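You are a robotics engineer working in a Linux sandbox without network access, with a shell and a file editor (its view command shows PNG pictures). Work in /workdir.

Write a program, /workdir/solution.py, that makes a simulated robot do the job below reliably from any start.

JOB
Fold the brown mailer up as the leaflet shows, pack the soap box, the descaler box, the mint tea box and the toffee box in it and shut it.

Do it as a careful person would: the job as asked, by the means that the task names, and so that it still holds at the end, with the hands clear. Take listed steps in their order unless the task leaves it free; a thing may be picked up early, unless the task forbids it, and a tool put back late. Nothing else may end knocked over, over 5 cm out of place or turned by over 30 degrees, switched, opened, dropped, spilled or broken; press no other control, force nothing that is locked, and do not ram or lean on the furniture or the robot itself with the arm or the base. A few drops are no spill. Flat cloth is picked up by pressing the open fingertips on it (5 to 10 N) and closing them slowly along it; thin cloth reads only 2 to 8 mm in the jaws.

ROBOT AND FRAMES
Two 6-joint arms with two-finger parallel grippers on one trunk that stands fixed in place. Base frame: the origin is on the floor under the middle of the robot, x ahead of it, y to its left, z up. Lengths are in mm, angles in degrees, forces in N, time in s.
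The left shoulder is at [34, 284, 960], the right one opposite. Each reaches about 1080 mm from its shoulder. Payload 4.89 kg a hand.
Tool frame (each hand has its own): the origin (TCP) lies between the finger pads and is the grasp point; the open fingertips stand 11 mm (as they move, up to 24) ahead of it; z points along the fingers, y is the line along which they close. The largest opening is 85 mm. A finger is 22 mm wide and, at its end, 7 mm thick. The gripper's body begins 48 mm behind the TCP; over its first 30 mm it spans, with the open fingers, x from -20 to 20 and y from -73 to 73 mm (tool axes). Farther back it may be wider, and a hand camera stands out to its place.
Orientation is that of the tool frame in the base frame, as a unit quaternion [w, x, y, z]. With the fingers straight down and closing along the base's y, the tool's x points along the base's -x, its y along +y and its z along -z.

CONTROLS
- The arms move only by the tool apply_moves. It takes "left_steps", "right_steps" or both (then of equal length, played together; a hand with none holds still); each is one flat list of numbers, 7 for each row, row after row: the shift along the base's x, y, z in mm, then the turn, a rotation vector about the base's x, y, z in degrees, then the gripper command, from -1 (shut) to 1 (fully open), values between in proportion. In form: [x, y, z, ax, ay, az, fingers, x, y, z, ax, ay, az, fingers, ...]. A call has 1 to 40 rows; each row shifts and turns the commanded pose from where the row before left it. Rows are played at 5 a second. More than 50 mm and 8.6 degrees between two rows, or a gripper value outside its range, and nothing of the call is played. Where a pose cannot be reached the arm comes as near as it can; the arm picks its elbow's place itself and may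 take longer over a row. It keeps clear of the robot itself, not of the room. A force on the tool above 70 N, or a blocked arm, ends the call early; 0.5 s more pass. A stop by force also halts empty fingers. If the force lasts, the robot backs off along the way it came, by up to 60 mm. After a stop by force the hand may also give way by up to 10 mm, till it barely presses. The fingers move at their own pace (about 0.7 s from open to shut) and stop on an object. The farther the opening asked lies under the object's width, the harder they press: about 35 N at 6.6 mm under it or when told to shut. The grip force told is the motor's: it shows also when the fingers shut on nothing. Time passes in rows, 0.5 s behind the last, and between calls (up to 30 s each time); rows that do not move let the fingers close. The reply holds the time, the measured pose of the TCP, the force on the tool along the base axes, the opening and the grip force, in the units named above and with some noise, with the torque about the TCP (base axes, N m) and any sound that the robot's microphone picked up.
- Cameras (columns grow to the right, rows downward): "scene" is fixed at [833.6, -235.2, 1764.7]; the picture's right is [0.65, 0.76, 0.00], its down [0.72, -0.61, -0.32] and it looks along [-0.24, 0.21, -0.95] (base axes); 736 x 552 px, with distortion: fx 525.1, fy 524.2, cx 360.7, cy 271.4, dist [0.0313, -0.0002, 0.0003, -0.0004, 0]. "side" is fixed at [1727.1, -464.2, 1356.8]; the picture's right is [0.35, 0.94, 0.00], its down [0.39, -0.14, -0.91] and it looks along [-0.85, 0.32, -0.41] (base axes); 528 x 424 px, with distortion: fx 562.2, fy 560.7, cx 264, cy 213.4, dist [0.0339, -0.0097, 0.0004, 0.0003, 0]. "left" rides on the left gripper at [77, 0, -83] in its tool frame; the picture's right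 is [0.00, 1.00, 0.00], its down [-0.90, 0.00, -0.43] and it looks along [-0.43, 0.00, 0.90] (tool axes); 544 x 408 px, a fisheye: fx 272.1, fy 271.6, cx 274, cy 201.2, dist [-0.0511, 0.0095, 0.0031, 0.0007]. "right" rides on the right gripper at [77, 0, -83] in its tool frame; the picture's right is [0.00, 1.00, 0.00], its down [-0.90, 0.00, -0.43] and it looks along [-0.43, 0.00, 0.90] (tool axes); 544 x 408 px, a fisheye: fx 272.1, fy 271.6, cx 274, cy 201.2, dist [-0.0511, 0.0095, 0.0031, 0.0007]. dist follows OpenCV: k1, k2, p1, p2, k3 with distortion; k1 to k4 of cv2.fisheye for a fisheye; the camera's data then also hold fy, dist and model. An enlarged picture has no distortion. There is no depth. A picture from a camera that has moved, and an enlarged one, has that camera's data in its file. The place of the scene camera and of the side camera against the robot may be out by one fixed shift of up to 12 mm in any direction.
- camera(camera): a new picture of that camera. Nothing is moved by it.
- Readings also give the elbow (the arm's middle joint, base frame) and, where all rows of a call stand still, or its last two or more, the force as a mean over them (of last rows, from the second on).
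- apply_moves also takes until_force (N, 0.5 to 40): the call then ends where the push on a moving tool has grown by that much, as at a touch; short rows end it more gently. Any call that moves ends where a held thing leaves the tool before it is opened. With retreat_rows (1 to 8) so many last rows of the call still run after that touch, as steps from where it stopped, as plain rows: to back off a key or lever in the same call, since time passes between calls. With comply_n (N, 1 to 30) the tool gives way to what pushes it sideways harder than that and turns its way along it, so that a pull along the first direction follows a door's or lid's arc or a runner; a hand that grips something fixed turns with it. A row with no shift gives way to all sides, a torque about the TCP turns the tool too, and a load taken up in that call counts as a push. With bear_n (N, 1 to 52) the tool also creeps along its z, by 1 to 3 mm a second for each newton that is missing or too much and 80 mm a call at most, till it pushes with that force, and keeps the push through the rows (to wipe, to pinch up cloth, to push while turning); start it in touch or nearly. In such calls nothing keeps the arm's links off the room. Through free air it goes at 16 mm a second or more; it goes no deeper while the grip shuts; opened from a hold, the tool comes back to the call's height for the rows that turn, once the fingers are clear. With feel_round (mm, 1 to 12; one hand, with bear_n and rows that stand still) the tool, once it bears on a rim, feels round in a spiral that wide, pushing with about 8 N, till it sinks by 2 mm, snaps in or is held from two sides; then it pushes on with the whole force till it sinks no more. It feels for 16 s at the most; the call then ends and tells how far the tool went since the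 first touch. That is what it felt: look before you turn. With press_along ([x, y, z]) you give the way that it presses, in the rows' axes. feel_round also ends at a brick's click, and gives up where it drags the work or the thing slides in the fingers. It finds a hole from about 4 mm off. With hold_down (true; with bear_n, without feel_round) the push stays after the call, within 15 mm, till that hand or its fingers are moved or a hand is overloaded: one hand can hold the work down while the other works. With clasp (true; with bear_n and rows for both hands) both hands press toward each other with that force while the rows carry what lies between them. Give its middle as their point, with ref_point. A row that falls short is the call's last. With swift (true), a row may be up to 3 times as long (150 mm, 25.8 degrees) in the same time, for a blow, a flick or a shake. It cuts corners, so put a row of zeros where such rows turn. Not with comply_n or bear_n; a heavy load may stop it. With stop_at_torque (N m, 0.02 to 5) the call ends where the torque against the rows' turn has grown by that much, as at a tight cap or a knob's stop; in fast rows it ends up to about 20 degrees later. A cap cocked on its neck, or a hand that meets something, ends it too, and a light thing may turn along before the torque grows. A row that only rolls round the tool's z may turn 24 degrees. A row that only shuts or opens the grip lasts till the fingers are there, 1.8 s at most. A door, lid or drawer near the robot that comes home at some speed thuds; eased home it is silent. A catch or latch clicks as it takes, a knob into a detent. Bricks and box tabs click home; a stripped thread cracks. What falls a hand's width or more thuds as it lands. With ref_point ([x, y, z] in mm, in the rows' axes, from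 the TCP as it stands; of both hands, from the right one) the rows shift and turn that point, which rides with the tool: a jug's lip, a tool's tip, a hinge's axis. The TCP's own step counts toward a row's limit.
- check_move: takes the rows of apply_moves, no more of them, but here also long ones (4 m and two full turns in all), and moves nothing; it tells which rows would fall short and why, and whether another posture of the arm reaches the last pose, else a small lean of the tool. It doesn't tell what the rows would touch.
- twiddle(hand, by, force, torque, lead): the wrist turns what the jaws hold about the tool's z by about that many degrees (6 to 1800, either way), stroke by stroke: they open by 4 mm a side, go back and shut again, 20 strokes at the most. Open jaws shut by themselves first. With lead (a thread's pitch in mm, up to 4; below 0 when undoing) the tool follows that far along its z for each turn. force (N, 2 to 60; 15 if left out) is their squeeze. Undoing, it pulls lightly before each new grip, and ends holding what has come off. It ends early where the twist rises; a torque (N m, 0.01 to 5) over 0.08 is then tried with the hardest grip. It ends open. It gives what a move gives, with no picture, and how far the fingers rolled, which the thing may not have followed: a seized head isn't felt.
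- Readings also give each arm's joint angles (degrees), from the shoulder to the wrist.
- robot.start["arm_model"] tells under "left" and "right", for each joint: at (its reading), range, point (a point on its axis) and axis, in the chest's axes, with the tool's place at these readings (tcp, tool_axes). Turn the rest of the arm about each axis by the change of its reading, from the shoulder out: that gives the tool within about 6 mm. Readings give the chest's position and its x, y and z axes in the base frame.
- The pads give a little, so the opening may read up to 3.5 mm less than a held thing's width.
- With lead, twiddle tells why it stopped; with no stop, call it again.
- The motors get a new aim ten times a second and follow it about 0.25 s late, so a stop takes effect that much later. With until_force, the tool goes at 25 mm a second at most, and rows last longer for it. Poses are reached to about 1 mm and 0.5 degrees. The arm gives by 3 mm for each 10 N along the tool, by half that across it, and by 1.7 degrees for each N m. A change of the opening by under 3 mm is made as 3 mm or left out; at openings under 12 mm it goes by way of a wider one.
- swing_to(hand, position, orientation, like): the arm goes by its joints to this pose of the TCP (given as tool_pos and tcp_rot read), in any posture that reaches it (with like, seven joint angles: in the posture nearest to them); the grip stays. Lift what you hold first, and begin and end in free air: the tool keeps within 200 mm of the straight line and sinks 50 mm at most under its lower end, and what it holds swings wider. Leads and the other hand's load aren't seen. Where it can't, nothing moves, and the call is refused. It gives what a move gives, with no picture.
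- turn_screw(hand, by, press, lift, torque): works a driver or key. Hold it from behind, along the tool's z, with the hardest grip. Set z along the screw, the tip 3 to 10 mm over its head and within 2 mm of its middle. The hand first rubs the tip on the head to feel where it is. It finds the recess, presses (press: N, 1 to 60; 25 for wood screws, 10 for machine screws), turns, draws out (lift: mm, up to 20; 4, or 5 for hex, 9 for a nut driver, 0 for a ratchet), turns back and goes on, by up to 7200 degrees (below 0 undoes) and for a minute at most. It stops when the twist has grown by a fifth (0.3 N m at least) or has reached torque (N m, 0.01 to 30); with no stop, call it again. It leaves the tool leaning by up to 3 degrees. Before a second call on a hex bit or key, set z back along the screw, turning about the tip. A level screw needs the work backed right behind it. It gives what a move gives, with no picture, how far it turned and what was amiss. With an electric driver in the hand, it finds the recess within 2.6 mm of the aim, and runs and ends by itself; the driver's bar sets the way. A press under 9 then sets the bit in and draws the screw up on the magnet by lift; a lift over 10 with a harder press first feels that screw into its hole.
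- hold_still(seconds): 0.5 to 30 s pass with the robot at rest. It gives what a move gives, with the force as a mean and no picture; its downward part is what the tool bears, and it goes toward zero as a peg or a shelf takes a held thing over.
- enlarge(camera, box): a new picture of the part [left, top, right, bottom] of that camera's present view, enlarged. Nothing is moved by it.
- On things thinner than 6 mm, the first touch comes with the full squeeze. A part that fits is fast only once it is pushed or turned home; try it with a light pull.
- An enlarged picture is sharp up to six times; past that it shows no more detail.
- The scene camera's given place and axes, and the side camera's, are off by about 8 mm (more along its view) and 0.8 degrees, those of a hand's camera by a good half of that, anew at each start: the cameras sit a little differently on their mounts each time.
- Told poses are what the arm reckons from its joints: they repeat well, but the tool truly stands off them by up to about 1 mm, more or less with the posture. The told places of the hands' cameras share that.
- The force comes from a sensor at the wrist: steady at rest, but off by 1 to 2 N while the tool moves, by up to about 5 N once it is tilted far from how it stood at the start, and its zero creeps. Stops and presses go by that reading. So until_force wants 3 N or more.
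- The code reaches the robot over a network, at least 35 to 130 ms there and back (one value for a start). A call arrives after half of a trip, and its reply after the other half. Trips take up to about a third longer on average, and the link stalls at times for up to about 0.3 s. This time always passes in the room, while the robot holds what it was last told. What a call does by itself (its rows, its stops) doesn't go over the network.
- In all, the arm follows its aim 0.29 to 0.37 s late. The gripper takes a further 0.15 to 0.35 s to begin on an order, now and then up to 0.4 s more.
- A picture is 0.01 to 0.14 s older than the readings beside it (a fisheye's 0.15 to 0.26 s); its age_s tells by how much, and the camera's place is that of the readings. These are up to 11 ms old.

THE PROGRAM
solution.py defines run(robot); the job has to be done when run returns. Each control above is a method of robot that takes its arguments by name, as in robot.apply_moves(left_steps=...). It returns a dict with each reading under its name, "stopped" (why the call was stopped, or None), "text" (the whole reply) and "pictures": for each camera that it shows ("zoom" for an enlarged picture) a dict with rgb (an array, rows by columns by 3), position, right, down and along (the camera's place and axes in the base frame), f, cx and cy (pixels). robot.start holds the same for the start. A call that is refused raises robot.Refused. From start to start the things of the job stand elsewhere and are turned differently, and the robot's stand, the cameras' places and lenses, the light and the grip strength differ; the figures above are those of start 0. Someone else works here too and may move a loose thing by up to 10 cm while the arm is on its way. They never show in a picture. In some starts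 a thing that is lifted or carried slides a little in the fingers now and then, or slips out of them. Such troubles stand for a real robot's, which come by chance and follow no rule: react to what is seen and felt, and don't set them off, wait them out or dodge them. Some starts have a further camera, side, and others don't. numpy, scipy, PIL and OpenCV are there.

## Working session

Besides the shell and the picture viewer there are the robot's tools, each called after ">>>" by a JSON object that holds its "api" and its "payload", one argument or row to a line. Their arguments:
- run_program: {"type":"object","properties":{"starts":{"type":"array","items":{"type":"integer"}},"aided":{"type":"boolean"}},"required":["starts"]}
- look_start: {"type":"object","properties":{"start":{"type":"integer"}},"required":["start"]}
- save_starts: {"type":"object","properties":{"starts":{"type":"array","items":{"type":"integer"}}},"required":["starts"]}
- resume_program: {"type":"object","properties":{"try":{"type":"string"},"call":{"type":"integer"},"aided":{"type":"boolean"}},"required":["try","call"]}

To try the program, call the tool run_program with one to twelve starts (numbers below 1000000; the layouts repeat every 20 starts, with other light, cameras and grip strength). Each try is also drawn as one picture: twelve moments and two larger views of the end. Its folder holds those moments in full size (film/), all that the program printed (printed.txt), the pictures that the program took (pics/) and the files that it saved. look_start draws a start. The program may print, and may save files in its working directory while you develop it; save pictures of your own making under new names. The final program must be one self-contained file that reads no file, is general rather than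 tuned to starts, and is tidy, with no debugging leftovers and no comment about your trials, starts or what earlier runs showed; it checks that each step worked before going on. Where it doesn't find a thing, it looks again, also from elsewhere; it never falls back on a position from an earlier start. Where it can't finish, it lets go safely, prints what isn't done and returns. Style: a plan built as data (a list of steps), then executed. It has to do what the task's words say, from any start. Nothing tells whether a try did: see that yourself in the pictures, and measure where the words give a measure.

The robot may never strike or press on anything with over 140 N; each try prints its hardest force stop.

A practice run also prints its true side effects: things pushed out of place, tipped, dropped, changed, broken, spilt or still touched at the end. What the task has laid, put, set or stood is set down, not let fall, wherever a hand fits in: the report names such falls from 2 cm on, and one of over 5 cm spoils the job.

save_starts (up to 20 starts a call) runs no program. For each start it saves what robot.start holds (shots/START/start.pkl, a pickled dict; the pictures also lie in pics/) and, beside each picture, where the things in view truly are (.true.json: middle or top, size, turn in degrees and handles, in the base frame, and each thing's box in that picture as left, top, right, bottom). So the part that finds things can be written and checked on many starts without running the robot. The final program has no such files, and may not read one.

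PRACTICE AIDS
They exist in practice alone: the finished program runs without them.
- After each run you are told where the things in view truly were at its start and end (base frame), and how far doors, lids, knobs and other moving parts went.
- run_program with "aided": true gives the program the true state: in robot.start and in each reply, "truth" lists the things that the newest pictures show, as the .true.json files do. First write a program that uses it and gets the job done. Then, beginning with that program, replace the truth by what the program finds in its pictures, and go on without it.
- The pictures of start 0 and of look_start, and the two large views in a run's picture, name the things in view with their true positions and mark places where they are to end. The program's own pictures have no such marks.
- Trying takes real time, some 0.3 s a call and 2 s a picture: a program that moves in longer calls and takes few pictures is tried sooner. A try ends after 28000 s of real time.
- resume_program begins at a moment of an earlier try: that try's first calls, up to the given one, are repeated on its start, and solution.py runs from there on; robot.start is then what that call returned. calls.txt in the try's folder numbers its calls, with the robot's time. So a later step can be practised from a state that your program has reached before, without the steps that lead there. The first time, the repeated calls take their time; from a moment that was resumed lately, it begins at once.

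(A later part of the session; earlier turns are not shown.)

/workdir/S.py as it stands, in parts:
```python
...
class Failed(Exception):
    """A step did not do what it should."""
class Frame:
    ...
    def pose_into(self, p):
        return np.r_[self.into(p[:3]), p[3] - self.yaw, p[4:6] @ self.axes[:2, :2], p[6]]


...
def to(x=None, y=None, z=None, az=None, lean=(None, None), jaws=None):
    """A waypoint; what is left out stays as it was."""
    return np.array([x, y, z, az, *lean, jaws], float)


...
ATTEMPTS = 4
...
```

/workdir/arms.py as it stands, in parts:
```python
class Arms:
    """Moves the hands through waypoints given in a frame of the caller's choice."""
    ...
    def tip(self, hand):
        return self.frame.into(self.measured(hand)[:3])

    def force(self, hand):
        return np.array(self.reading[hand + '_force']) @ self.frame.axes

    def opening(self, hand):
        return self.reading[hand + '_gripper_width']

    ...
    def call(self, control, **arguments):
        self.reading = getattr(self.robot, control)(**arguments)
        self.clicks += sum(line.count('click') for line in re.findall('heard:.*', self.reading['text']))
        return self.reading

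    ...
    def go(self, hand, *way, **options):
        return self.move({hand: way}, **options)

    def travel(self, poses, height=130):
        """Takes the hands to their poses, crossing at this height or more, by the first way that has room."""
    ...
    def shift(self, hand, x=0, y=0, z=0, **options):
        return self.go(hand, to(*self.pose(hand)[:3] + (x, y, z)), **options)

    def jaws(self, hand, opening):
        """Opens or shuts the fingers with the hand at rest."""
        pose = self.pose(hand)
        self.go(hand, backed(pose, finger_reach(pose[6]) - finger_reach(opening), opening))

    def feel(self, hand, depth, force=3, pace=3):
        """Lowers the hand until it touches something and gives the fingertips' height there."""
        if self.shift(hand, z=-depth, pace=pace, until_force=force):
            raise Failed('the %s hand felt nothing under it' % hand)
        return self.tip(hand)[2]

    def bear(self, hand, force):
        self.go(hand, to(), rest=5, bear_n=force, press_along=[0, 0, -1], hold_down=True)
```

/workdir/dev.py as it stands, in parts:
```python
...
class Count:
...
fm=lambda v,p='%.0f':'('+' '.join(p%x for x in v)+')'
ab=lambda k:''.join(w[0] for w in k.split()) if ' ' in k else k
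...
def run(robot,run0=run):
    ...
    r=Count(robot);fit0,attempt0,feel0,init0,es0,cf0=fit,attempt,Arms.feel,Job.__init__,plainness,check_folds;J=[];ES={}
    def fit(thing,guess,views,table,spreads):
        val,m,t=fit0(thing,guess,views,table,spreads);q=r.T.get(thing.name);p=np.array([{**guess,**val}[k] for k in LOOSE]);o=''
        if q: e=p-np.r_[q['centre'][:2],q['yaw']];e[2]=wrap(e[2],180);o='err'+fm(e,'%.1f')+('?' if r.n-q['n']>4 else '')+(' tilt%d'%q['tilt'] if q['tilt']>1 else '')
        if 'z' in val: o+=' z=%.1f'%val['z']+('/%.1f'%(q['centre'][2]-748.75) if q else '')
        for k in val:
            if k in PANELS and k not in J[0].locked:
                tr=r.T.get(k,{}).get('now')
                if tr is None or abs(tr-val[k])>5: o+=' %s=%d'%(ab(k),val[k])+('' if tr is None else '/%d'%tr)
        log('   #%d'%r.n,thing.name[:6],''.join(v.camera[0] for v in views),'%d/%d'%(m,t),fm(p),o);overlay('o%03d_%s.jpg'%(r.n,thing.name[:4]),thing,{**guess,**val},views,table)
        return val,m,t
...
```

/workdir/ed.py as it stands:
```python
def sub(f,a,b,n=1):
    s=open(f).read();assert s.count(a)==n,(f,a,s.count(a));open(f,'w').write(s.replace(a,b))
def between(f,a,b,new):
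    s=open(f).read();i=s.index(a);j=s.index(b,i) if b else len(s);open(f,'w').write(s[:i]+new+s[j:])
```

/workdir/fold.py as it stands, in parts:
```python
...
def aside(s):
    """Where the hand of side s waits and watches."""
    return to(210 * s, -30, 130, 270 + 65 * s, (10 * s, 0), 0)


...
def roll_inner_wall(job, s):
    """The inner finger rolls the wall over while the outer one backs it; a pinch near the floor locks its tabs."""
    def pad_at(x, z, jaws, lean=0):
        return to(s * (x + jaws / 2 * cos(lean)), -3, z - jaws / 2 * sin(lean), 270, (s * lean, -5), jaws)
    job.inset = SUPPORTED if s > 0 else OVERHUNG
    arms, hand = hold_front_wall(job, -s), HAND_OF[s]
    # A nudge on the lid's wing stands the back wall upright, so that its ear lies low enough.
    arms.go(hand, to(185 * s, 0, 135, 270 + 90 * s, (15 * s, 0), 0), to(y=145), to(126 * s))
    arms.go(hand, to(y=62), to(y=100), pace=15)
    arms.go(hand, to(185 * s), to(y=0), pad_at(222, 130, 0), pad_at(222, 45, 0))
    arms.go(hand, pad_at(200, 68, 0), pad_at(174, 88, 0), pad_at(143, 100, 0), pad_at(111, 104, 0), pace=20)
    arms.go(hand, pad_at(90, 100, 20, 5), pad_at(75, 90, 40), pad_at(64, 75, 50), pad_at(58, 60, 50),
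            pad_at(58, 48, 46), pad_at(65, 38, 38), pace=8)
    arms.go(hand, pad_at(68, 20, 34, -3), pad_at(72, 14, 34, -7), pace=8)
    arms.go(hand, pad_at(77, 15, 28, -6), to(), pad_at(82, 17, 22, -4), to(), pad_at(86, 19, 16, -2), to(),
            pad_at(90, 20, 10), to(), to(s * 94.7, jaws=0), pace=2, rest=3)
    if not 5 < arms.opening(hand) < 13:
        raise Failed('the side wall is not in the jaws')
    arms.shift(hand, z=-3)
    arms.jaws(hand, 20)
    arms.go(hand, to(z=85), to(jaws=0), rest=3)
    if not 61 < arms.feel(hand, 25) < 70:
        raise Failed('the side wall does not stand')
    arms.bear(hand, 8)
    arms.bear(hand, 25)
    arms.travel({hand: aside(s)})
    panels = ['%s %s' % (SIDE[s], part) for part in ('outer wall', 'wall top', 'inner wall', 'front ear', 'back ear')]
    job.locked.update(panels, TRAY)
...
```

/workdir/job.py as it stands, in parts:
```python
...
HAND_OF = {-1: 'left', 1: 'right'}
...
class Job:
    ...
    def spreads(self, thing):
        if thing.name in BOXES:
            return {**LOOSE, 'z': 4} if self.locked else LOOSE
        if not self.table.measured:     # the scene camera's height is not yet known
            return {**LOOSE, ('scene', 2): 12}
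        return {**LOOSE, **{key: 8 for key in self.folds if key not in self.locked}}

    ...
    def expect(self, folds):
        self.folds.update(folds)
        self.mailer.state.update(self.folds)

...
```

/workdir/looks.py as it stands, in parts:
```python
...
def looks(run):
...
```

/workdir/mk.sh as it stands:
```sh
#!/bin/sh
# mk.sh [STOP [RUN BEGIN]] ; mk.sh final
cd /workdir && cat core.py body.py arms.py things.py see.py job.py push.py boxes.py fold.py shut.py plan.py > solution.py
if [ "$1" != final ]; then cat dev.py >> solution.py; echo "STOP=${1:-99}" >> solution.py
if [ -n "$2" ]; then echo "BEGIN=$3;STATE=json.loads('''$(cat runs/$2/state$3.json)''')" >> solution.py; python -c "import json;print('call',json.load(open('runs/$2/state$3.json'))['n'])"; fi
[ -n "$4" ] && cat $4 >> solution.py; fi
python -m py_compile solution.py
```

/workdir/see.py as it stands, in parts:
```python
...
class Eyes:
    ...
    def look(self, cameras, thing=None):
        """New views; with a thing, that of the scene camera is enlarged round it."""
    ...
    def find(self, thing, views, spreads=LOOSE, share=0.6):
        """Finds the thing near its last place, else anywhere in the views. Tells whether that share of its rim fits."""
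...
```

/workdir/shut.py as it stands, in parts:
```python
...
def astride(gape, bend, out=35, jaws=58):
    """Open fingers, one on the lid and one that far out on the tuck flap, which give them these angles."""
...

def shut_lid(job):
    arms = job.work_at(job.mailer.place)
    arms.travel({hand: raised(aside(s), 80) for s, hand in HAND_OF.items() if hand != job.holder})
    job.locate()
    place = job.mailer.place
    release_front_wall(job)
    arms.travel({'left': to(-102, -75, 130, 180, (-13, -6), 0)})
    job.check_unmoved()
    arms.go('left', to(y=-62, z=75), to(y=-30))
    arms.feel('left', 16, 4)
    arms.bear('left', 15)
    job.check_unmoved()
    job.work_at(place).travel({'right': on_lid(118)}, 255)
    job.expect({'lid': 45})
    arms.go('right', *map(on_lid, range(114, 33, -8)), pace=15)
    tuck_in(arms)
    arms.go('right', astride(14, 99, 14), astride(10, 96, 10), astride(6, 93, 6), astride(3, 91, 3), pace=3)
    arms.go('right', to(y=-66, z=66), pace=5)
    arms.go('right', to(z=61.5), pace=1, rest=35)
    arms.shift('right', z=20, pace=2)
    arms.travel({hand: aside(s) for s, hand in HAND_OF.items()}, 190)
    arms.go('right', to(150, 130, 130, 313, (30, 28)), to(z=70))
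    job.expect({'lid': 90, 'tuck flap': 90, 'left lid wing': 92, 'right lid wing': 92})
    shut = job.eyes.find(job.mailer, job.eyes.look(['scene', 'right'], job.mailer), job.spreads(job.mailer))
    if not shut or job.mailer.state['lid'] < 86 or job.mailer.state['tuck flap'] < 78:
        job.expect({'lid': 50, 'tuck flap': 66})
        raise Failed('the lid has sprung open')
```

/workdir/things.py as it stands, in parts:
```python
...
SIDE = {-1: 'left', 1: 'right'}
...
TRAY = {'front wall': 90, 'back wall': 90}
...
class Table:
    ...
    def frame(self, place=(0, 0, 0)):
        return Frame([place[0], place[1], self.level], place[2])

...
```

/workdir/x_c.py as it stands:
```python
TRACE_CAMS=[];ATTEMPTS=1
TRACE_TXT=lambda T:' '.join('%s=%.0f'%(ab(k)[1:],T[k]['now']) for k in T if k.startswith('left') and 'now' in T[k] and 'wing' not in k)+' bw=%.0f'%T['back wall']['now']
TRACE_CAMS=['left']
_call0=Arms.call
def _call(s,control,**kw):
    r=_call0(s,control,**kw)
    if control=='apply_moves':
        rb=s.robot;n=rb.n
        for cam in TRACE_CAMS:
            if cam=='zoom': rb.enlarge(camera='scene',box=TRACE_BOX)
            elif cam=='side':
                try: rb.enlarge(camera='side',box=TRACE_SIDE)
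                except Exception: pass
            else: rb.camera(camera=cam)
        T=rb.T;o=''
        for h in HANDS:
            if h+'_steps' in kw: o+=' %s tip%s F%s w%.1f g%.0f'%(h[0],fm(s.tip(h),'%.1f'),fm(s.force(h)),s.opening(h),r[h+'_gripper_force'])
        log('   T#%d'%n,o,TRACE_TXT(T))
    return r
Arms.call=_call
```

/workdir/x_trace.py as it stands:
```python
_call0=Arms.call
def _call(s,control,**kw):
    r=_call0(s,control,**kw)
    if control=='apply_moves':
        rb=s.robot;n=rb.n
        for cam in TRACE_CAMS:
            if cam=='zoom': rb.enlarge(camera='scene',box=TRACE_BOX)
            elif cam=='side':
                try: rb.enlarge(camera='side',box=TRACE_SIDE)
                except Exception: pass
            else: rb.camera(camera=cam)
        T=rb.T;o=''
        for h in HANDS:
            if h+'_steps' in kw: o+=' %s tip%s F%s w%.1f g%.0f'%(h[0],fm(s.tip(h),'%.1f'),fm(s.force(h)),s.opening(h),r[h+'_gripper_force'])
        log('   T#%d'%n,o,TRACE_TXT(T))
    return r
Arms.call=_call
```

>>> {"api": "resume_program", "payload": {
  "try": "036_start49",
  "call": 250,
  "aided": true
}}

```text
start 49: the program crashed; ended at 484 s after 40 calls; force stops 0; side effects: welcome front is still touched; picture: runs/037_start49/film.png
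truly, at the start (base frame, mm): brown mailer middle [675.0, -66.0, 741.0], turned -20.0 degrees; soap box middle [447.0, -163.0, 749.0], turned 67.0 degrees; brown mailer inside top [677.0, -62.0, 743.0], turned -20.0 degrees; descaler box middle [363.0, 83.0, 748.0], turned -143.0 degrees; mint tea box middle [1002.0, -89.0, 749.0], turned -147.0 degrees; toffee box middle [996.0, 62.0, 748.0], turned -132.0 degrees; leaflet middle [686.0, 348.0, 873.0], turned 0.0 degrees; brown mailer left lid wing middle [635.0, 140.0, 741.0], turned to 0.0 degrees (shut 90.0, open 0.0); brown mailer tuck flap middle [766.0, 180.0, 741.0], turned to -0.0 degrees (shut 90.0, open 0.0); brown mailer lid middle [737.0, 101.0, 741.0], turned to -0.0 degrees (shut 90.0, open 0.0); brown mailer left back ear middle [592.0, 59.0, 741.0], turned to 0.0 degrees (shut 90.0, open 0.0); brown mailer back wall middle [707.0, 18.0, 741.0], turned to -0.0 degrees (shut 90.0, open 0.0); brown mailer front wall middle [644.0, -149.0, 741.0], turned to 0.0 degrees (shut 90.0, open 0.0); brown mailer left front ear middle [531.0, -106.0, 741.0], turned to -0.0 degrees (shut 90.0, open 0.0); brown mailer right lid wing middle [840.0, 64.0, 741.0], turned to 0.0 degrees (shut 90.0, open 0.0); brown mailer left outer wall middle [554.0, -21.0, 741.0], turned to -0.0 degrees (shut 90.0, open 0.0)
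truly, at the end (base frame, mm): brown mailer middle [597.0, -205.0, 741.0], turned -91.0 degrees; soap box middle [400.0, -161.0, 749.0], turned 67.0 degrees; brown mailer inside top [601.0, -205.0, 743.0], turned -91.0 degrees; descaler box middle [363.0, 83.0, 748.0], turned -143.0 degrees; mint tea box middle [358.0, -41.0, 749.0], turned -160.0 degrees; toffee box middle [362.0, 202.0, 748.0], turned -132.0 degrees; brown mailer right front ear middle [562.0, -301.0, 771.0], turned to 87.1 degrees (shut 90.0, open 0.0); brown mailer front wall middle [538.0, -204.0, 772.0], turned to 89.8 degrees (shut 90.0, open 0.0); brown mailer right outer wall middle [595.0, -325.0, 763.0], turned to 45.5 degrees (shut 90.0, open 0.0); brown mailer right wall top middle [594.0, -349.0, 788.0], turned to 1.2 degrees (shut 90.0, open 0.0); brown mailer right back ear middle [629.0, -304.0, 772.0], turned to 84.0 degrees (shut 90.0, open 0.0); brown mailer right inner wall middle [594.0, -371.0, 812.0], turned to 1.3 degrees (shut 90.0, open 0.0); brown mailer back wall middle [657.0, -206.0, 772.0], turned to 87.6 degrees (shut 90.0, open 0.0); brown mailer left lid wing middle [661.0, -97.0, 861.0], turned to 1.4 degrees (shut 90.0, open 0.0); brown mailer right lid wing middle [658.0, -316.0, 861.0], turned to 0.3 degrees (shut 90.0, open 0.0); brown mailer left wall top middle [598.0, -110.0, 802.0], turned to 92.8 degrees (shut 90.0, open 0.0)
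truly, parts that move: brown mailer left lid wing turns from 90 (shut) to 0 (open) degrees: 0 at the start, 0 to 1.5 on the way, 1.4 at the end; brown mailer tuck flap turns from 90 (shut) to 0 (open) degrees: -0 at the start, -0 to -0 on the way, 0 at the end; brown mailer lid turns from 90 (shut) to 0 (open) degrees: -0 at the start, -0 to 11.2 on the way, 1.4 at the end; brown mailer left back ear turns from 90 (shut) to 0 (open) degrees: 0 at the start, -23.2 to 148.2 on the way, 90 at the end; brown mailer back wall turns from 90 (shut) to 0 (open) degrees: -0 at the start, -0 to 146.1 on the way, 87.6 at the end; brown mailer front wall turns from 90 (shut) to 0 (open) degrees: 0 at the start, 0 to 144.1 on the way, 89.8 at the end; brown mailer left front ear turns from 90 (shut) to 0 (open) degrees: -0 at the start, -21.4 to 154 on the way, 90 at the end; brown mailer right lid wing turns from 90 (shut) to 0 (open) degrees: 0 at the start, 0 to 0.4 on the way, 0.3 at the end
Traceback (most recent call last):
  File "solution.py", line 1562, in run
    try: run0(r)
         ~~~~^^^
  File "solution.py", line 1493, in run
    if not any(attempt(job, *step) for _ in range(ATTEMPTS)):
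           ~~~^^^^^^^^^^^^^^^^^^^^^^^^^^^^^^^^^^^^^^^^^^^^^^
  File "solution.py", line 1493, in <genexpr>
    if not any(attempt(job, *step) for _ in range(ATTEMPTS)):
               ~~~~~~~^^^^^^^^^^^^
  File "solution.py", line 1558, in attempt
    i=[p[0] for p in FULL].index(title) if title!='extra' else 99;log('%d %s  #%d t%.0f'%(i,title,r.n,j.arms.reading['clock']));ok=attempt0(j,title,*a)
                                                                                                                                   ~~~~~~~~^^^^^^^^^^^^
  File "solution.py", line 1482, in attempt
    action(job, *arguments)
    ~~~~~~^^^^^^^^^^^^^^^^^
  File "solution.py", line 1332, in roll_inner_wall
    job.locate()
    ~~~~~~~~~~^^
  File "solution.py", line 742, in locate
    self.find(self.mailer, cameras)
    ~~~~~~~~~^^^^^^^^^^^^^^^^^^^^^^
  File "solution.py", line 732, in find
    if not self.eyes.find(thing, self.eyes.look(cameras, thing), self.spreads(thing)):
           ~~~~~~~~~~~~~~^^^^^^^^^^^^^^^^^^^^^^^^^^^^^^^^^^^^^^^^^^^^^^^^^^^^^^^^^^^^
  File "solution.py", line 663, in find
    values, matched, total = fit(thing, guess, views, self.table, spreads, reaches)
                             ~~~^^^^^^^^^^^^^^^^^^^^^^^^^^^^^^^^^^^^^^^^^^^^^^^^^^^
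TypeError: fit() takes 5 positional arguments but 6 were given
```

```bash
cd /workdir && d=$(ls -d runs/037*); cat $d/log.txt | cut -c1-170; ls $d/pics | grep png | tr '\n' ' '
```

```text
14 roll the left inner wall over and lock it  #252 t442
   T#253  l tip(-126.7 144.9 135.5) F(0 -0 -0) w0.0 g31 iw=1 wt=1 bw=78
   T#255  l tip(-126.3 100.2 135.1) F(1 -0 -0) w0.0 g31 iw=1 wt=1 bw=86
   T#257  l tip(-221.7 -2.7 45.1) F(-0 0 -0) w0.0 g31 iw=1 wt=1 ow=45 fe=87 bw=86
   T#259  l tip(-111.3 -2.5 103.3) F(-0 -0 -0) w0.0 g32 iw=3 wt=4 ow=88 fe=89 be=89 bw=86
   T#261  l tip(-83.3 -2.9 38.7) F(1 0 3) w38.0 g0 iw=38 wt=92 ow=90 fe=90 be=90 bw=86
   #263 STOP stopped in row 4 (left hand): the held thing left the tool; the commanded pose is now the measured one
   T#263  l tip(-88.7 -2.6 18.8) F(-1 0 1) w33.2 g2 iw=61 wt=95 ow=90 fe=90 be=90 bw=86
   T#265  l tip(-88.6 -2.4 17.8) F(-0 -0 3) w33.2 g2 iw=61 wt=96 ow=90 fe=90 be=90 bw=86
   #267 STOP stopped in row 12 (left hand): the held thing left the tool; the commanded pose is now the measured one
   T#267  l tip(-94.8 -2.5 21.3) F(-0 -0 -0) w14.8 g0 iw=102 wt=72 ow=89 fe=90 be=90 bw=86
   T#269  l tip(-95.1 -3.0 19.9) F(-2 1 0) w13.2 g13 iw=105 wt=70 ow=90 fe=90 be=90 bw=86
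   T#271  l tip(-95.7 -2.8 19.8) F(-4 2 0) w9.2 g32 iw=110 wt=70 ow=90 fe=90 be=90 bw=86
   T#273  l tip(-95.7 -2.9 20.1) F(-5 1 6) w9.2 g32 iw=110 wt=70 ow=90 fe=90 be=90 bw=86
   T#275  l tip(-94.6 -3.2 17.0) F(0 0 0) w20.0 g0 iw=104 wt=75 ow=90 fe=90 be=90 bw=86
   T#277  l tip(-94.7 -3.4 85.1) F(0 0 -0) w0.0 g30 iw=104 wt=75 ow=90 fe=90 be=90 bw=86
   #279 <heard: click, click>
   T#279  l tip(-94.6 -3.2 65.8) F(-0 0 0) w0.0 g30 iw=99 wt=80 ow=90 fe=90 be=90 bw=86
   #280 feel l 65.8 open 0.0
   T#281  l tip(-93.7 -3.2 65.5) F(-1 -2 8) w0.0 g30 iw=99 wt=80 ow=90 fe=90 be=90 bw=86
   T#283  l tip(-93.1 -3.3 63.9) F(-1 -4 25) w0.0 g30 iw=86 wt=94 ow=90 fe=90 be=90 bw=86
   T#285  l tip(-210.8 -30.0 117.5) F(1 0 0) w0.0 g30 iw=86 wt=93 ow=90 fe=90 be=90 bw=88
Traceback (most recent call last):
  File "solution.py", line 1562, in run
    try: run0(r)
         ~~~~^^^
  File "solution.py", line 1493, in run
    if not any(attempt(job, *step) for _ in range(ATTEMPTS)):
           ~~~^^^^^^^^^^^^^^^^^^^^^^^^^^^^^^^^^^^^^^^^^^^^^^
  File "solution.py", line 1493, in <genexpr>
    if not any(attempt(job, *step) for _ in range(ATTEMPTS)):
               ~~~~~~~^^^^^^^^^^^^
  File "solution.py", line 1558, in attempt
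    i=[p[0] for p in FULL].index(title) if title!='extra' else 99;log('%d %s  #%d t%.0f'%(i,title,r.n,j.arms.reading['clock']));ok=attempt0(j,title,*a)
                                                                                                                                   ~~~~~~~~^^^^^^^^^^^^
  File "solution.py", line 1482, in attempt
    action(job, *arguments)
    ~~~~~~^^^^^^^^^^^^^^^^^
  File "solution.py", line 1332, in roll_inner_wall
    job.locate()
    ~~~~~~~~~~^^
  File "solution.py", line 742, in locate
    self.find(self.mailer, cameras)
    ~~~~~~~~~^^^^^^^^^^^^^^^^^^^^^^
  File "solution.py", line 732, in find
    if not self.eyes.find(thing, self.eyes.look(cameras, thing), self.spreads(thing)):
           ~~~~~~~~~~~~~~^^^^^^^^^^^^^^^^^^^^^^^^^^^^^^^^^^^^^^^^^^^^^^^^^^^^^^^^^^^^
  File "solution.py", line 663, in find
    values, matched, total = fit(thing, guess, views, self.table, spreads, reaches)
                             ~~~^^^^^^^^^^^^^^^^^^^^^^^^^^^^^^^^^^^^^^^^^^^^^^^^^^^
TypeError: fit() takes 5 positional arguments but 6 were given

290_right.png 292_scene.png 294_left.png 296_left.png 298_left.png 300_left.png 302_left.png 304_left.png 306_left.png 308_left.png 310_left.png 313_left.png 315_left.png 317_left.png 319_left.png 321_left.png 323_left.png 325_left.png 327_left.png 329_zoom.png 330_left.png 331_right.png 
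```

```bash
cd /workdir && python - <<'EOF'
from ed import *
sub('dev.py',"def fit(thing,guess,views,table,spreads):\n        val,m,t=fit0(thing,guess,views,table,spreads)","def fit(thing,guess,views,table,spreads,*a):\n        val,m,t=fit0(thing,guess,views,table,spreads,*a)")
sub('fold.py',"pad_at(90, 20, 10), to(), to(s * 94.7, jaws=0), pace=2, rest=3)","pad_at(91.2, 20, 7), pace=2, rest=5)")
sub('fold.py',"    arms.shift(hand, z=-3)\n","    for _ in range(4): arms.shift(hand, z=-3.5,pace=2)\n")
sub('x_c.py',"TRACE_CAMS=['left']","")
EOF
./mk.sh 15 036_start49 14 x_c.py
```

```text
call 250
```

>>> {"api": "resume_program", "payload": {
  "try": "036_start49",
  "call": 250,
  "aided": true
}}

```text
start 49: the program ran to its end; ended at 484 s after 23 calls; force stops 0; side effects: welcome front is still touched; picture: runs/038_start49/film.png
truly, at the start (base frame, mm): brown mailer middle [675.0, -66.0, 741.0], turned -20.0 degrees; soap box middle [447.0, -163.0, 749.0], turned 67.0 degrees; brown mailer inside top [677.0, -62.0, 743.0], turned -20.0 degrees; descaler box middle [363.0, 83.0, 748.0], turned -143.0 degrees; mint tea box middle [1002.0, -89.0, 749.0], turned -147.0 degrees; toffee box middle [996.0, 62.0, 748.0], turned -132.0 degrees; leaflet middle [686.0, 348.0, 873.0], turned 0.0 degrees; brown mailer left lid wing middle [635.0, 140.0, 741.0], turned to 0.0 degrees (shut 90.0, open 0.0); brown mailer tuck flap middle [766.0, 180.0, 741.0], turned to -0.0 degrees (shut 90.0, open 0.0); brown mailer lid middle [737.0, 101.0, 741.0], turned to -0.0 degrees (shut 90.0, open 0.0); brown mailer left back ear middle [592.0, 59.0, 741.0], turned to 0.0 degrees (shut 90.0, open 0.0); brown mailer back wall middle [707.0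, 18.0, 741.0], turned to -0.0 degrees (shut 90.0, open 0.0); brown mailer front wall middle [644.0, -149.0, 741.0], turned to 0.0 degrees (shut 90.0, open 0.0); brown mailer left front ear middle [531.0, -106.0, 741.0], turned to -0.0 degrees (shut 90.0, open 0.0); brown mailer right lid wing middle [840.0, 64.0, 741.0], turned to 0.0 degrees (shut 90.0, open 0.0); brown mailer left outer wall middle [554.0, -21.0, 741.0], turned to -0.0 degrees (shut 90.0, open 0.0)
truly, at the end (base frame, mm): brown mailer middle [597.0, -205.0, 742.0], turned -91.0 degrees; soap box middle [400.0, -161.0, 749.0], turned 67.0 degrees; brown mailer inside top [601.0, -205.0, 743.0], turned -91.0 degrees; descaler box middle [363.0, 83.0, 748.0], turned -143.0 degrees; mint tea box middle [358.0, -41.0, 749.0], turned -160.0 degrees; toffee box middle [362.0, 202.0, 748.0], turned -132.0 degrees; brown mailer right front ear middle [562.0, -300.0, 771.0], turned to 87.1 degrees (shut 90.0, open 0.0); brown mailer front wall middle [538.0, -204.0, 772.0], turned to 89.9 degrees (shut 90.0, open 0.0); brown mailer right outer wall middle [595.0, -325.0, 763.0], turned to 45.5 degrees (shut 90.0, open 0.0); brown mailer right wall top middle [595.0, -348.0, 788.0], turned to 1.2 degrees (shut 90.0, open 0.0); brown mailer right back ear middle [629.0, -303.0, 772.0], turned to 84.0 degrees (shut 90.0, open 0.0); brown mailer right inner wall middle [594.0, -370.0, 812.0], turned to 1.3 degrees (shut 90.0, open 0.0); brown mailer back wall middle [657.0, -206.0, 772.0], turned to 87.7 degrees (shut 90.0, open 0.0); brown mailer left lid wing middle [661.0, -96.0, 861.0], turned to 1.4 degrees (shut 90.0, open 0.0); brown mailer left wall top middle [598.0, -110.0, 802.0], turned to 92.7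 degrees (shut 90.0, open 0.0); brown mailer right lid wing middle [658.0, -315.0, 861.0], turned to 0.3 degrees (shut 90.0, open 0.0)
truly, parts that move: brown mailer left lid wing turns from 90 (shut) to 0 (open) degrees: 0 at the start, 0 to 1.5 on the way, 1.4 at the end; brown mailer tuck flap turns from 90 (shut) to 0 (open) degrees: -0 at the start, -0 to -0 on the way, 0 at the end; brown mailer lid turns from 90 (shut) to 0 (open) degrees: -0 at the start, -0 to 1.4 on the way, 1.4 at the end; brown mailer left back ear turns from 90 (shut) to 0 (open) degrees: 0 at the start, 0 to 90 on the way, 90 at the end; brown mailer back wall turns from 90 (shut) to 0 (open) degrees: -0 at the start, -0 to 87.7 on the way, 87.7 at the end; brown mailer front wall turns from 90 (shut) to 0 (open) degrees: 0 at the start, 0 to 90 on the way, 89.9 at the end; brown mailer left front ear turns from 90 (shut) to 0 (open) degrees: -0 at the start, -0 to 90 on the way, 90 at the end; brown mailer right lid wing turns from 90 (shut) to 0 (open) degrees: 0 at the start, 0 to 0.3 on the way, 0.3 at the end
The mailer is folded, packed and shut.
```

```bash
cd /workdir && d=$(ls -d runs/038*); tail -n +6 $d/log.txt | grep -v STOP | cut -c1-170
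```

```text
   T#257  l tip(-83.0 -2.6 38.0) F(0 1 3) w38.0 g1 iw=38 wt=92 ow=90 fe=90 be=90 bw=86
   T#258  l tip(-88.4 -2.2 17.9) F(-1 -0 4) w34.4 g2 iw=60 wt=96 ow=90 fe=90 be=90 bw=86
   T#259  l tip(-96.1 -2.7 19.8) F(-6 1 -1) w9.6 g9 iw=110 wt=70 ow=90 fe=90 be=90 bw=86
   T#260  l tip(-96.0 -2.3 18.7) F(-7 -2 6) w9.6 g9 iw=110 wt=70 ow=90 fe=90 be=90 bw=86
   T#261  l tip(-96.1 -2.3 18.3) F(-5 -1 10) w9.6 g9 iw=107 wt=73 ow=90 fe=90 be=90 bw=86
   #262 <heard: click, click>
   T#262  l tip(-95.8 -2.2 16.3) F(-9 -2 14) w9.6 g10 iw=100 wt=80 ow=90 fe=90 be=90 bw=86
   T#263  l tip(-96.0 -2.0 13.1) F(-7 -1 15) w9.6 g10 iw=100 wt=80 ow=90 fe=90 be=90 bw=86
   T#264  l tip(-94.4 -2.5 5.7) F(-0 0 0) w20.0 g0 iw=100 wt=80 ow=90 fe=90 be=90 bw=86
   T#265  l tip(-94.5 -2.8 85.0) F(0 0 0) w0.0 g32 iw=100 wt=80 ow=90 fe=90 be=90 bw=86
   T#266  l tip(-94.7 -2.8 66.1) F(0 0 1) w0.0 g31 iw=100 wt=80 ow=90 fe=90 be=90 bw=86
   #266 feel l 66.1 open 0.0
   T#267  l tip(-94.0 -2.9 65.5) F(-0 -1 8) w0.0 g31 iw=100 wt=80 ow=90 fe=90 be=90 bw=86
   T#268  l tip(-93.2 -2.7 64.0) F(-2 -4 26) w0.0 g30 iw=86 wt=94 ow=90 fe=90 be=90 bw=86
   T#269  l tip(-210.8 -30.3 116.9) F(1 0 0) w0.0 g31 iw=86 wt=93 ow=90 fe=90 be=90 bw=88
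   #273 mailer slr 155/161 (598 -205 -91) err(1.1 0.4 0.2)
!! The mailer is folded, packed and shut.
END #273 t484
```

```bash
cd /workdir && python - <<'EOF'
from ed import *
between('fold.py',"    arms.go(hand, pad_at(77, 15, 28, -6), to(),",None,'''    arms.go(hand, pad_at(77, 15, 28, -6), to(), pace=2)
    arms.clicks = 0
    for pinch in (7, 4):
        if arms.clicks < 2:
            arms.go(hand, pad_at(82, 17, 22, -4), to(), pad_at(86, 19, 16, -2), to(),
                    pad_at(94.7 - pinch / 2, 21, pinch), pace=2, rest=5)
            if not 5 < arms.opening(hand) < 14:
                raise Failed('the side wall is not in the jaws')
            arms.shift(hand, z=-14, pace=2)
            arms.jaws(hand, 20)
    arms.go(hand, to(z=85), to(jaws=0), rest=3)
    if not 61 < arms.feel(hand, 25) < 70:
        raise Failed('the side wall does not stand')
    arms.bear(hand, 8)
    arms.bear(hand, 25)
    arms.travel({hand: aside(s)})
    if arms.clicks < 2:
        raise Failed('the tabs have not clicked home')
    panels = ['%s %s' % (SIDE[s], part) for part in ('outer wall', 'wall top', 'inner wall', 'front ear', 'back ear')]
    job.locked.update(panels, TRAY)
    job.expect(dict.fromkeys(job.locked, 90))
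''')
sub('fold.py','a pinch near the floor locks its tabs.','a sliding pinch locks its tabs.')
EOF
for s in 50 58; do awk '/^23 /{p=1} p' runs/036_start$s/log.txt | cut -c1-120; done
cat > x_d.py <<'EOF'
TRACE_CAMS=[];ATTEMPTS=1
TRACE_TXT=lambda T:' '.join('%s=%.0f'%(ab(k),T[k]['now']) for k in('lid','tuck flap','left lid wing','right lid wing','back wall','front wall') if k in T)+' M'+fm([*T['mailer']['centre'],T['mailer']['yaw'],T['mailer']['tilt']],'%.1f')
_play0=Arms.play
def _play(s,paths,**o):
    if 'right' in paths and not o and s.frame.pose_into(paths['right'][-1])[2]<135 and abs(s.frame.pose_into(paths['right'][-1])[0]-15)<3 and len(paths['right'])<38:
        for i in range(0,len(paths['right']),3): _play0(s,{h:p[i:i+3] for h,p in paths.items()})
        return True
    return _play0(s,paths,**o)
EOF
sed "s/if h+'_steps' in kw: o+=/if 1: o+=/" x_trace.py >> x_d.py; ./mk.sh 24 036_start58 23 x_d.py
```

```text
23 shut the lid  #458 t826
   #463 mailer slr 370/436 (595 -130 -88) err(-0.5 0.3 0.7) tf=72/66 llw=100/93
   #470 mailer slr 490/541 (596 -130 -89) err(-0.4 0.4 0.3)
   #472 feel l 63.6 open 0.0
   #477 mailer slr 414/474 (596 -130 -89) err(-0.4 0.4 0.4)
   #484 STOP stopped in row 4 (right hand): the held thing left the tool; the commanded pose is now the measured one
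   #493 mailer sr 640/640 (570 -135 -102) err(-0.2 0.1 -0.0) tf=84/99
!! Trying to shut the lid: the lid has sprung open
23 shut the lid  #497 t897
   #502 mailer slr 411/519 (570 -135 -102) err(-0.3 0.5 -0.2) lid=43/78 tf=66/99 llw=92/97
   #507 mailer slr 443/547 (570 -134 -102) err(-0.4 0.9 -0.4) lid=45/78 tf=66/99 llw=89/97
   #509 feel l 63.3 open 0.0
   #514 mailer slr 379/454 (570 -134 -102) err(-0.4 1.2 -0.5) lid=53/78 tf=66/99
   #528 mailer sr 665/670 (569 -135 -103) err(0.0 -0.1 0.3) llw=87/93
24 draw the hands back  #528 t952
!! The mailer is folded, packed and shut.
END #529 t958
23 shut the lid  #464 t843
   #469 mailer slr 451/462 (591 -88 -90) err(-0.8 -0.8 -0.2)
   #476 mailer slr 533/543 (591 -88 -90) err(-0.6 -0.8 -0.4)
   #478 feel l 62.8 open 0.0
   #483 mailer slr 467/476 (591 -88 -90) err(-0.7 -0.9 -0.4)
   #490 STOP stopped in row 3 (right hand): the held thing left the tool; the commanded pose is now the measured one
   #499 mailer sr 676/676 (572 -92 -101) err(-0.9 -0.3 0.1) tf=84/94 llw=89/95
24 draw the hands back  #499 t902
!! The mailer is folded, packed and shut.
END #500 t908
call 464
```

>>> {"api": "resume_program", "payload": {
  "try": "036_start58",
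  "call": 464,
  "aided": true
}}

```text
start 58: the program ran to its end; ended at 904 s after 38 calls; force stops 0; side effects: none; picture: runs/039_start58/film.png
truly, at the start (base frame, mm): brown mailer middle [655.0, -78.0, 741.0], turned -16.0 degrees; soap box middle [369.0, 144.0, 749.0], turned 40.0 degrees; brown mailer inside top [656.0, -74.0, 743.0], turned -16.0 degrees; descaler box middle [514.0, 136.0, 748.0], turned 16.0 degrees; mint tea box middle [1025.0, 155.0, 749.0], turned -50.0 degrees; toffee box middle [890.0, 20.0, 748.0], turned 53.0 degrees; leaflet middle [619.0, 365.0, 873.0], turned 6.0 degrees; brown mailer left lid wing middle [598.0, 123.0, 741.0], turned to 0.0 degrees (shut 90.0, open 0.0); brown mailer tuck flap middle [726.0, 174.0, 741.0], turned to -0.0 degrees (shut 90.0, open 0.0); brown mailer left front ear middle [515.0, -130.0, 741.0], turned to -0.0 degrees (shut 90.0, open 0.0); brown mailer left back ear middle [562.0, 40.0, 741.0], turned to 0.0 degrees (shut 90.0, open 0.0); brown mailer lid middle [703.0, 93.0, 741.0], turned to -0.0 degrees (shut 90.0, open 0.0); brown mailer front wall middle [631.0, -164.0, 741.0], turned to 0.0 degrees (shut 90.0, open 0.0); brown mailer left outer wall middle [531.0, -43.0, 741.0], turned to -0.0 degrees (shut 90.0, open 0.0); brown mailer left wall top middle [498.0, -34.0, 741.0], turned to 0.0 degrees (shut 90.0, open 0.0); brown mailer left inner wall middle [466.0, -25.0, 741.0], turned to 0.0 degrees (shut 90.0, open 0.0)
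truly, at the end (base frame, mm): brown mailer middle [573.0, -92.0, 741.0], turned -101.0 degrees; soap box middle [616.0, -52.0, 752.0], turned -104.0 degrees; brown mailer inside top [577.0, -93.0, 743.0], turned -101.0 degrees; descaler box middle [595.0, -140.0, 751.0], turned -101.0 degrees; mint tea box middle [559.0, -43.0, 752.0], turned 79.0 degrees; toffee box middle [545.0, -133.0, 751.0], turned -100.0 degrees; brown mailer left wall top middle [591.0, 1.0, 802.0], turned to 90.8 degrees (shut 90.0, open 0.0); brown mailer left front ear middle [559.0, 7.0, 771.0], turned to 89.5 degrees (shut 90.0, open 0.0); brown mailer right back ear middle [587.0, -192.0, 770.0], turned to 89.5 degrees (shut 90.0, open 0.0); brown mailer left outer wall middle [592.0, 4.0, 772.0], turned to 89.5 degrees (shut 90.0, open 0.0); brown mailer left lid wing middle [587.0, -9.0, 784.0], turned to 95.0 degrees (shut 90.0, open 0.0); brown mailer left inner wall middle [591.0, -3.0, 772.0], turned to 88.5 degrees (shut 90.0, open 0.0); brown mailer left back ear middle [623.0, -5.0, 770.0], turned to 89.5 degrees (shut 90.0, open 0.0); brown mailer back wall middle [631.0, -103.0, 772.0], turned to 91.2 degrees (shut 90.0, open 0.0); brown mailer right wall top middle [556.0, -186.0, 803.0], turned to 89.6 degrees (shut 90.0, open 0.0); brown mailer right outer wall middle [555.0, -189.0, 772.0], turned to 89.5 degrees (shut 90.0, open 0.0)
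truly, parts that move: brown mailer left lid wing turns from 90 (shut) to 0 (open) degrees: 0 at the start, 0 to 159.2 on the way, 95 at the end; brown mailer tuck flap turns from 90 (shut) to 0 (open) degrees: -0 at the start, -0 to 115.6 on the way, 94.2 at the end; brown mailer left front ear turns from 90 (shut) to 0 (open) degrees: -0 at the start, -23.8 to 154.7 on the way, 89.5 at the end; brown mailer left back ear turns from 90 (shut) to 0 (open) degrees: 0 at the start, -23.1 to 149.2 on the way, 89.5 at the end; brown mailer lid turns from 90 (shut) to 0 (open) degrees: -0 at the start, -34.2 to 85.5 on the way, 85.1 at the end; brown mailer front wall turns from 90 (shut) to 0 (open) degrees: 0 at the start, 0 to 144.9 on the way, 89.3 at the end; brown mailer left outer wall turns from 90 (shut) to 0 (open) degrees: -0 at the start, -0.5 to 90.4 on the way, 89.5 at the end; brown mailer left wall top turns from 90 (shut) to 0 (open) degrees: 0 at the start, -0.8 to 93 on the way, 90.8 at the end
The mailer is folded, packed and shut.
```

```bash
cd /workdir && d=$(ls -d runs/039*); cat $d/log.txt | cut -c1-200
```

```text
23 shut the lid  #466 t844
   T#467  l tip(-62.2 -59.0 34.6) F(1 0 2) w2.9 g40 r tip(210.4 -29.4 210.3) F(0 0 1) w0.0 g36 lid=-15 llw=94 bw=90 fw=90 M(592.0 -87.0 742.0 -90.0 0.0)
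   #471 mailer slr 257/274 (592 -88 -90) err(-0.2 -0.9 -0.1) tf=68 rlw=94
   T#472  l tip(-62.4 -59.0 34.6) F(1 1 1) w23.9 g0 r tip(210.2 -29.7 210.4) F(0 0 1) w0.0 g36 lid=-15 llw=94 bw=90 fw=90 M(592.0 -87.0 741.0 -90.0 0.0)
   T#473  l tip(-210.4 -30.3 130.2) F(1 0 1) w0.0 g36 r tip(210.1 -29.7 210.4) F(-0 0 1) w0.0 g36 lid=-15 llw=94 rlw=94 bw=90 fw=90 M(592.0 -87.0 741.0 -90.0 0.0)
   T#474  l tip(-101.5 -73.9 130.2) F(0 0 1) w0.0 g36 r tip(210.2 -29.7 210.4) F(0 0 1) w0.0 g36 lid=-15 tf=65 llw=94 rlw=94 bw=90 fw=90 M(592.0 -87.0 741.0 -90.0 0.0)
   #478 mailer slr 306/320 (592 -88 -90) err(-0.2 -0.9 -0.2) llw=99/94
   T#479  l tip(-101.6 -30.8 74.2) F(1 -0 1) w0.0 g36 r tip(210.3 -28.3 210.4) F(0 0 1) w0.0 g36 lid=-15 tf=65 llw=94 rlw=94 bw=90 fw=90 M(592.0 -87.0 741.0 -90.0 0.0)
   T#480  l tip(-101.6 -30.5 63.0) F(1 0 2) w0.0 g36 r tip(210.3 -28.3 210.5) F(-0 0 0) w0.0 g36 lid=-15 tf=65 llw=94 rlw=94 bw=90 fw=90 M(592.0 -87.0 741.0 -90.0 0.0)
   #480 feel l 63.0 open 0.0
   T#481  l tip(-101.3 -30.5 62.4) F(1 -4 14) w0.0 g35 r tip(210.3 -28.6 210.6) F(-0 0 1) w0.0 g36 lid=-15 tf=65 llw=94 rlw=94 bw=90 fw=90 M(592.0 -87.0 741.0 -90.0 0.0)
   #485 mailer slr 266/282 (592 -88 -90) err(-0.1 -0.8 -0.1)
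   T#486  l tip(-100.6 -30.8 62.4) F(0 -3 16) w0.0 g35 r tip(14.6 65.7 139.1) F(1 1 0) w85.1 g0 lid=-15 tf=65 llw=94 rlw=94 bw=90 fw=90 M(592.0 -88.0 741.0 -90.0 0.0)
   T#487  l tip(-100.8 -30.6 62.4) F(0 -3 16) w0.0 g35 r tip(15.3 -67.0 121.2) F(1 1 2) w85.1 g2 lid=53 tf=65 llw=94 rlw=94 bw=90 fw=90 M(592.0 -88.0 741.0 -90.0 0.0)
   T#488  l tip(-100.8 -30.5 62.4) F(0 -2 16) w0.0 g35 r tip(15.7 -40.5 126.8) F(-0 -0 1) w58.3 g1 lid=53 tf=65 llw=94 rlw=94 bw=90 fw=90 M(592.0 -88.0 741.0 -90.0 0.0)
   T#489  l tip(-101.0 -30.2 62.5) F(0 0 15) w0.0 g35 r tip(14.3 -13.5 95.5) F(1 -3 6) w59.9 g4 lid=54 tf=114 llw=94 rlw=94 bw=90 fw=90 M(592.0 -88.0 741.0 -90.0 0.0)
   #490 STOP stopped in row 9 (right hand): the held thing left the tool; the commanded pose is now the measured one
   T#490  l tip(-101.0 -30.2 62.4) F(0 0 15) w0.0 g35 r tip(14.3 -23.6 84.4) F(-2 -3 4) w58.3 g2 lid=67 tf=105 llw=94 rlw=94 bw=90 fw=90 M(592.0 -88.0 741.0 -90.0 0.0)
   T#491  l tip(-101.0 -30.2 62.4) F(0 -0 16) w0.0 g36 r tip(14.4 -22.3 83.2) F(-1 -3 7) w59.2 g6 lid=68 tf=107 llw=94 rlw=94 bw=90 fw=90 M(592.0 -88.0 741.0 -90.0 0.0)
   T#492  l tip(-101.3 -30.3 62.4) F(0 0 15) w0.0 g35 r tip(14.2 -26.5 71.1) F(0 -4 11) w59.9 g11 lid=80 tf=101 llw=94 rlw=94 bw=90 fw=90 M(592.0 -88.0 741.0 -90.0 0.0)
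   #493 STOP stopped in row 4 (right hand): the held thing left the tool; the commanded pose is now the measured one
   T#493  l tip(-101.1 -30.6 62.3) F(0 -1 16) w0.0 g35 r tip(15.1 -39.0 70.0) F(-1 1 1) w57.6 g0 lid=83 tf=96 llw=94 rlw=94 bw=90 fw=90 M(587.0 -89.0 741.0 -93.0 0.0)
   T#494  l tip(-101.1 -30.6 62.3) F(0 -1 15) w0.0 g35 r tip(15.1 -44.0 69.6) F(-0 7 8) w58.3 g5 lid=83 tf=96 llw=94 rlw=94 bw=90 fw=90 M(586.0 -90.0 741.0 -94.0 0.0)
   T#495  l tip(-101.2 -30.9 62.2) F(-0 -2 15) w0.0 g35 r tip(15.4 -62.4 69.7) F(2 6 7) w58.3 g5 lid=83 tf=96 llw=94 rlw=94 bw=90 fw=90 M(574.0 -92.0 741.0 -101.0 0.0)
   T#496  l tip(-101.3 -30.8 62.2) F(-0 -1 15) w0.0 g34 r tip(15.0 -62.8 67.1) F(2 3 13) w58.3 g4 lid=86 tf=94 llw=95 rlw=94 bw=90 fw=89 M(573.0 -92.0 741.0 -101.0 0.0)
   T#497  l tip(-101.3 -30.7 62.2) F(-0 -2 16) w0.0 g35 r tip(15.1 -65.9 81.7) F(0 0 -1) w57.2 g0 lid=85 tf=94 llw=95 rlw=94 bw=90 fw=89 M(573.0 -92.0 741.0 -101.0 0.0)
   T#498  l tip(-209.9 -30.0 123.2) F(1 1 2) w0.0 g36 r tip(211.4 -29.0 134.4) F(0 1 0) w0.0 g36 lid=85 tf=94 llw=95 rlw=94 bw=90 fw=89 M(573.0 -92.0 741.0 -101.0 0.0)
   T#499  l tip(-210.1 -30.1 123.0) F(1 1 1) w0.0 g37 r tip(149.4 129.2 70.1) F(-0 0 0) w0.0 g36 lid=85 tf=94 llw=95 rlw=94 bw=91 fw=89 M(573.0 -92.0 741.0 -101.0 0.0)
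   #502 mailer sr 321/321 (573 -93 -101) err(0.0 -0.7 0.4) tf=89/94
!! The mailer is folded, packed and shut.
END #502 t904
```

```bash
cd /workdir && python - <<'EOF'
from ed import *
between('shut.py',"    arms.go('right', astride(14, 99, 14)",None,'''    press_home(arms)
    arms.travel({hand: aside(s) for s, hand in HAND_OF.items()}, 190)
    check_shut(job)
''')
sub('shut.py',"def shut_lid(job):",'''def press_home(arms):
    """Pushes the lid down level with the walls. The fingers must not rub along it, or they drag the mailer."""
    arms.go('right', astride(14, 99, 14), astride(10, 96, 10), pace=3)
    arms.shift('right', y=-3, z=20, pace=4)
    arms.go('right', to(z=115, lean=(0, 0)), to(y=-42, jaws=0), rest=4)
    for _ in range(4):
        arms.shift('right', z=62.5 - arms.tip('right')[2], pace=3, until_force=25)
        if arms.force('right')[2] > 30:
            raise Failed('something keeps the lid from shutting')
    arms.call('hold_still', seconds=7)
    arms.go('right', to(z=85), pace=3)


def check_shut(job):
    """Looks at the lid from above and from the side."""
    job.arms.go('right', to(150, 130, 130, 313, (30, 28)), to(z=70))
    job.expect({'lid': 90, 'tuck flap': 90, 'left lid wing': 92, 'right lid wing': 92})
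    if not job.eyes.find(job.mailer, job.eyes.look(['scene', 'right'], job.mailer), job.spreads(job.mailer), 0.8):
        job.expect({'lid': 50, 'tuck flap': 66})
    job.expect({panel: job.mailer.state[panel] for panel in ('lid', 'tuck flap')})
    if job.folds['lid'] < 87.5 or job.folds['tuck flap'] < 78:
        raise Failed('the lid has sprung open')


def shut_lid(job):''')
sub('dev.py',"if tr is None or abs(tr-val[k])>5:","if tr is None or abs(tr-val[k])>5 or k=='lid' and val[k]>40:")
sub('dev.py',"o+=' %s=%d'%(ab(k),val[k])+('' if tr is None else '/%d'%tr)","o+=' %s=%.0f'%(ab(k),val[k])+('' if tr is None else '/%.0f'%tr)")
EOF
./mk.sh 24 036_start58 23 x_d.py
```

```text
call 464
```

>>> {"api": "resume_program", "payload": {
  "try": "036_start58",
  "call": 464,
  "aided": true
}}

```text
start 58: the program ran to its end; ended at 907 s after 38 calls; force stops 0; side effects: none; picture: runs/040_start58/film.png
truly, at the start (base frame, mm): brown mailer middle [655.0, -78.0, 741.0], turned -16.0 degrees; soap box middle [369.0, 144.0, 749.0], turned 40.0 degrees; brown mailer inside top [656.0, -74.0, 743.0], turned -16.0 degrees; descaler box middle [514.0, 136.0, 748.0], turned 16.0 degrees; mint tea box middle [1025.0, 155.0, 749.0], turned -50.0 degrees; toffee box middle [890.0, 20.0, 748.0], turned 53.0 degrees; leaflet middle [619.0, 365.0, 873.0], turned 6.0 degrees; brown mailer left lid wing middle [598.0, 123.0, 741.0], turned to 0.0 degrees (shut 90.0, open 0.0); brown mailer tuck flap middle [726.0, 174.0, 741.0], turned to -0.0 degrees (shut 90.0, open 0.0); brown mailer left front ear middle [515.0, -130.0, 741.0], turned to -0.0 degrees (shut 90.0, open 0.0); brown mailer left back ear middle [562.0, 40.0, 741.0], turned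 to 0.0 degrees (shut 90.0, open 0.0); brown mailer lid middle [703.0, 93.0, 741.0], turned to -0.0 degrees (shut 90.0, open 0.0); brown mailer front wall middle [631.0, -164.0, 741.0], turned to 0.0 degrees (shut 90.0, open 0.0); brown mailer left outer wall middle [531.0, -43.0, 741.0], turned to -0.0 degrees (shut 90.0, open 0.0); brown mailer left wall top middle [498.0, -34.0, 741.0], turned to 0.0 degrees (shut 90.0, open 0.0); brown mailer left inner wall middle [466.0, -25.0, 741.0], turned to 0.0 degrees (shut 90.0, open 0.0)
truly, at the end (base frame, mm): brown mailer middle [593.0, -88.0, 741.0], turned -90.0 degrees; soap box middle [629.0, -41.0, 752.0], turned -90.0 degrees; descaler box middle [622.0, -130.0, 751.0], turned -91.0 degrees; mint tea box middle [570.0, -44.0, 752.0], turned 90.0 degrees; toffee box middle [573.0, -133.0, 751.0], turned -90.0 degrees; leaflet middle [619.0, 365.0, 873.0], turned 6.0 degrees
truly, parts that move: brown mailer left lid wing turns from 90 (shut) to 0 (open) degrees: 0 at the start, 0 to 98.4 on the way, 98.4 at the end; brown mailer tuck flap turns from 90 (shut) to 0 (open) degrees: -0 at the start, -0 to 111.2 on the way, 93.9 at the end; brown mailer left front ear turns from 90 (shut) to 0 (open) degrees: -0 at the start, -0 to -0 on the way, -0 at the end; brown mailer left back ear turns from 90 (shut) to 0 (open) degrees: 0 at the start, 0 to 0 on the way, 0 at the end; brown mailer lid turns from 90 (shut) to 0 (open) degrees: -0 at the start, -15.5 to 86.4 on the way, 85.4 at the end; brown mailer front wall turns from 90 (shut) to 0 (open) degrees: 0 at the start, 0 to 90 on the way, 89.2 at the end; brown mailer left outer wall turns from 90 (shut) to 0 (open) degrees: -0 at the start, -0 to 90.2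 on the way, 89.9 at the end; brown mailer left wall top turns from 90 (shut) to 0 (open) degrees: 0 at the start, 0 to 90.8 on the way, 90.7 at the end
Trying to shut the lid: something keeps the lid from shutting
Not done: shut the lid
```

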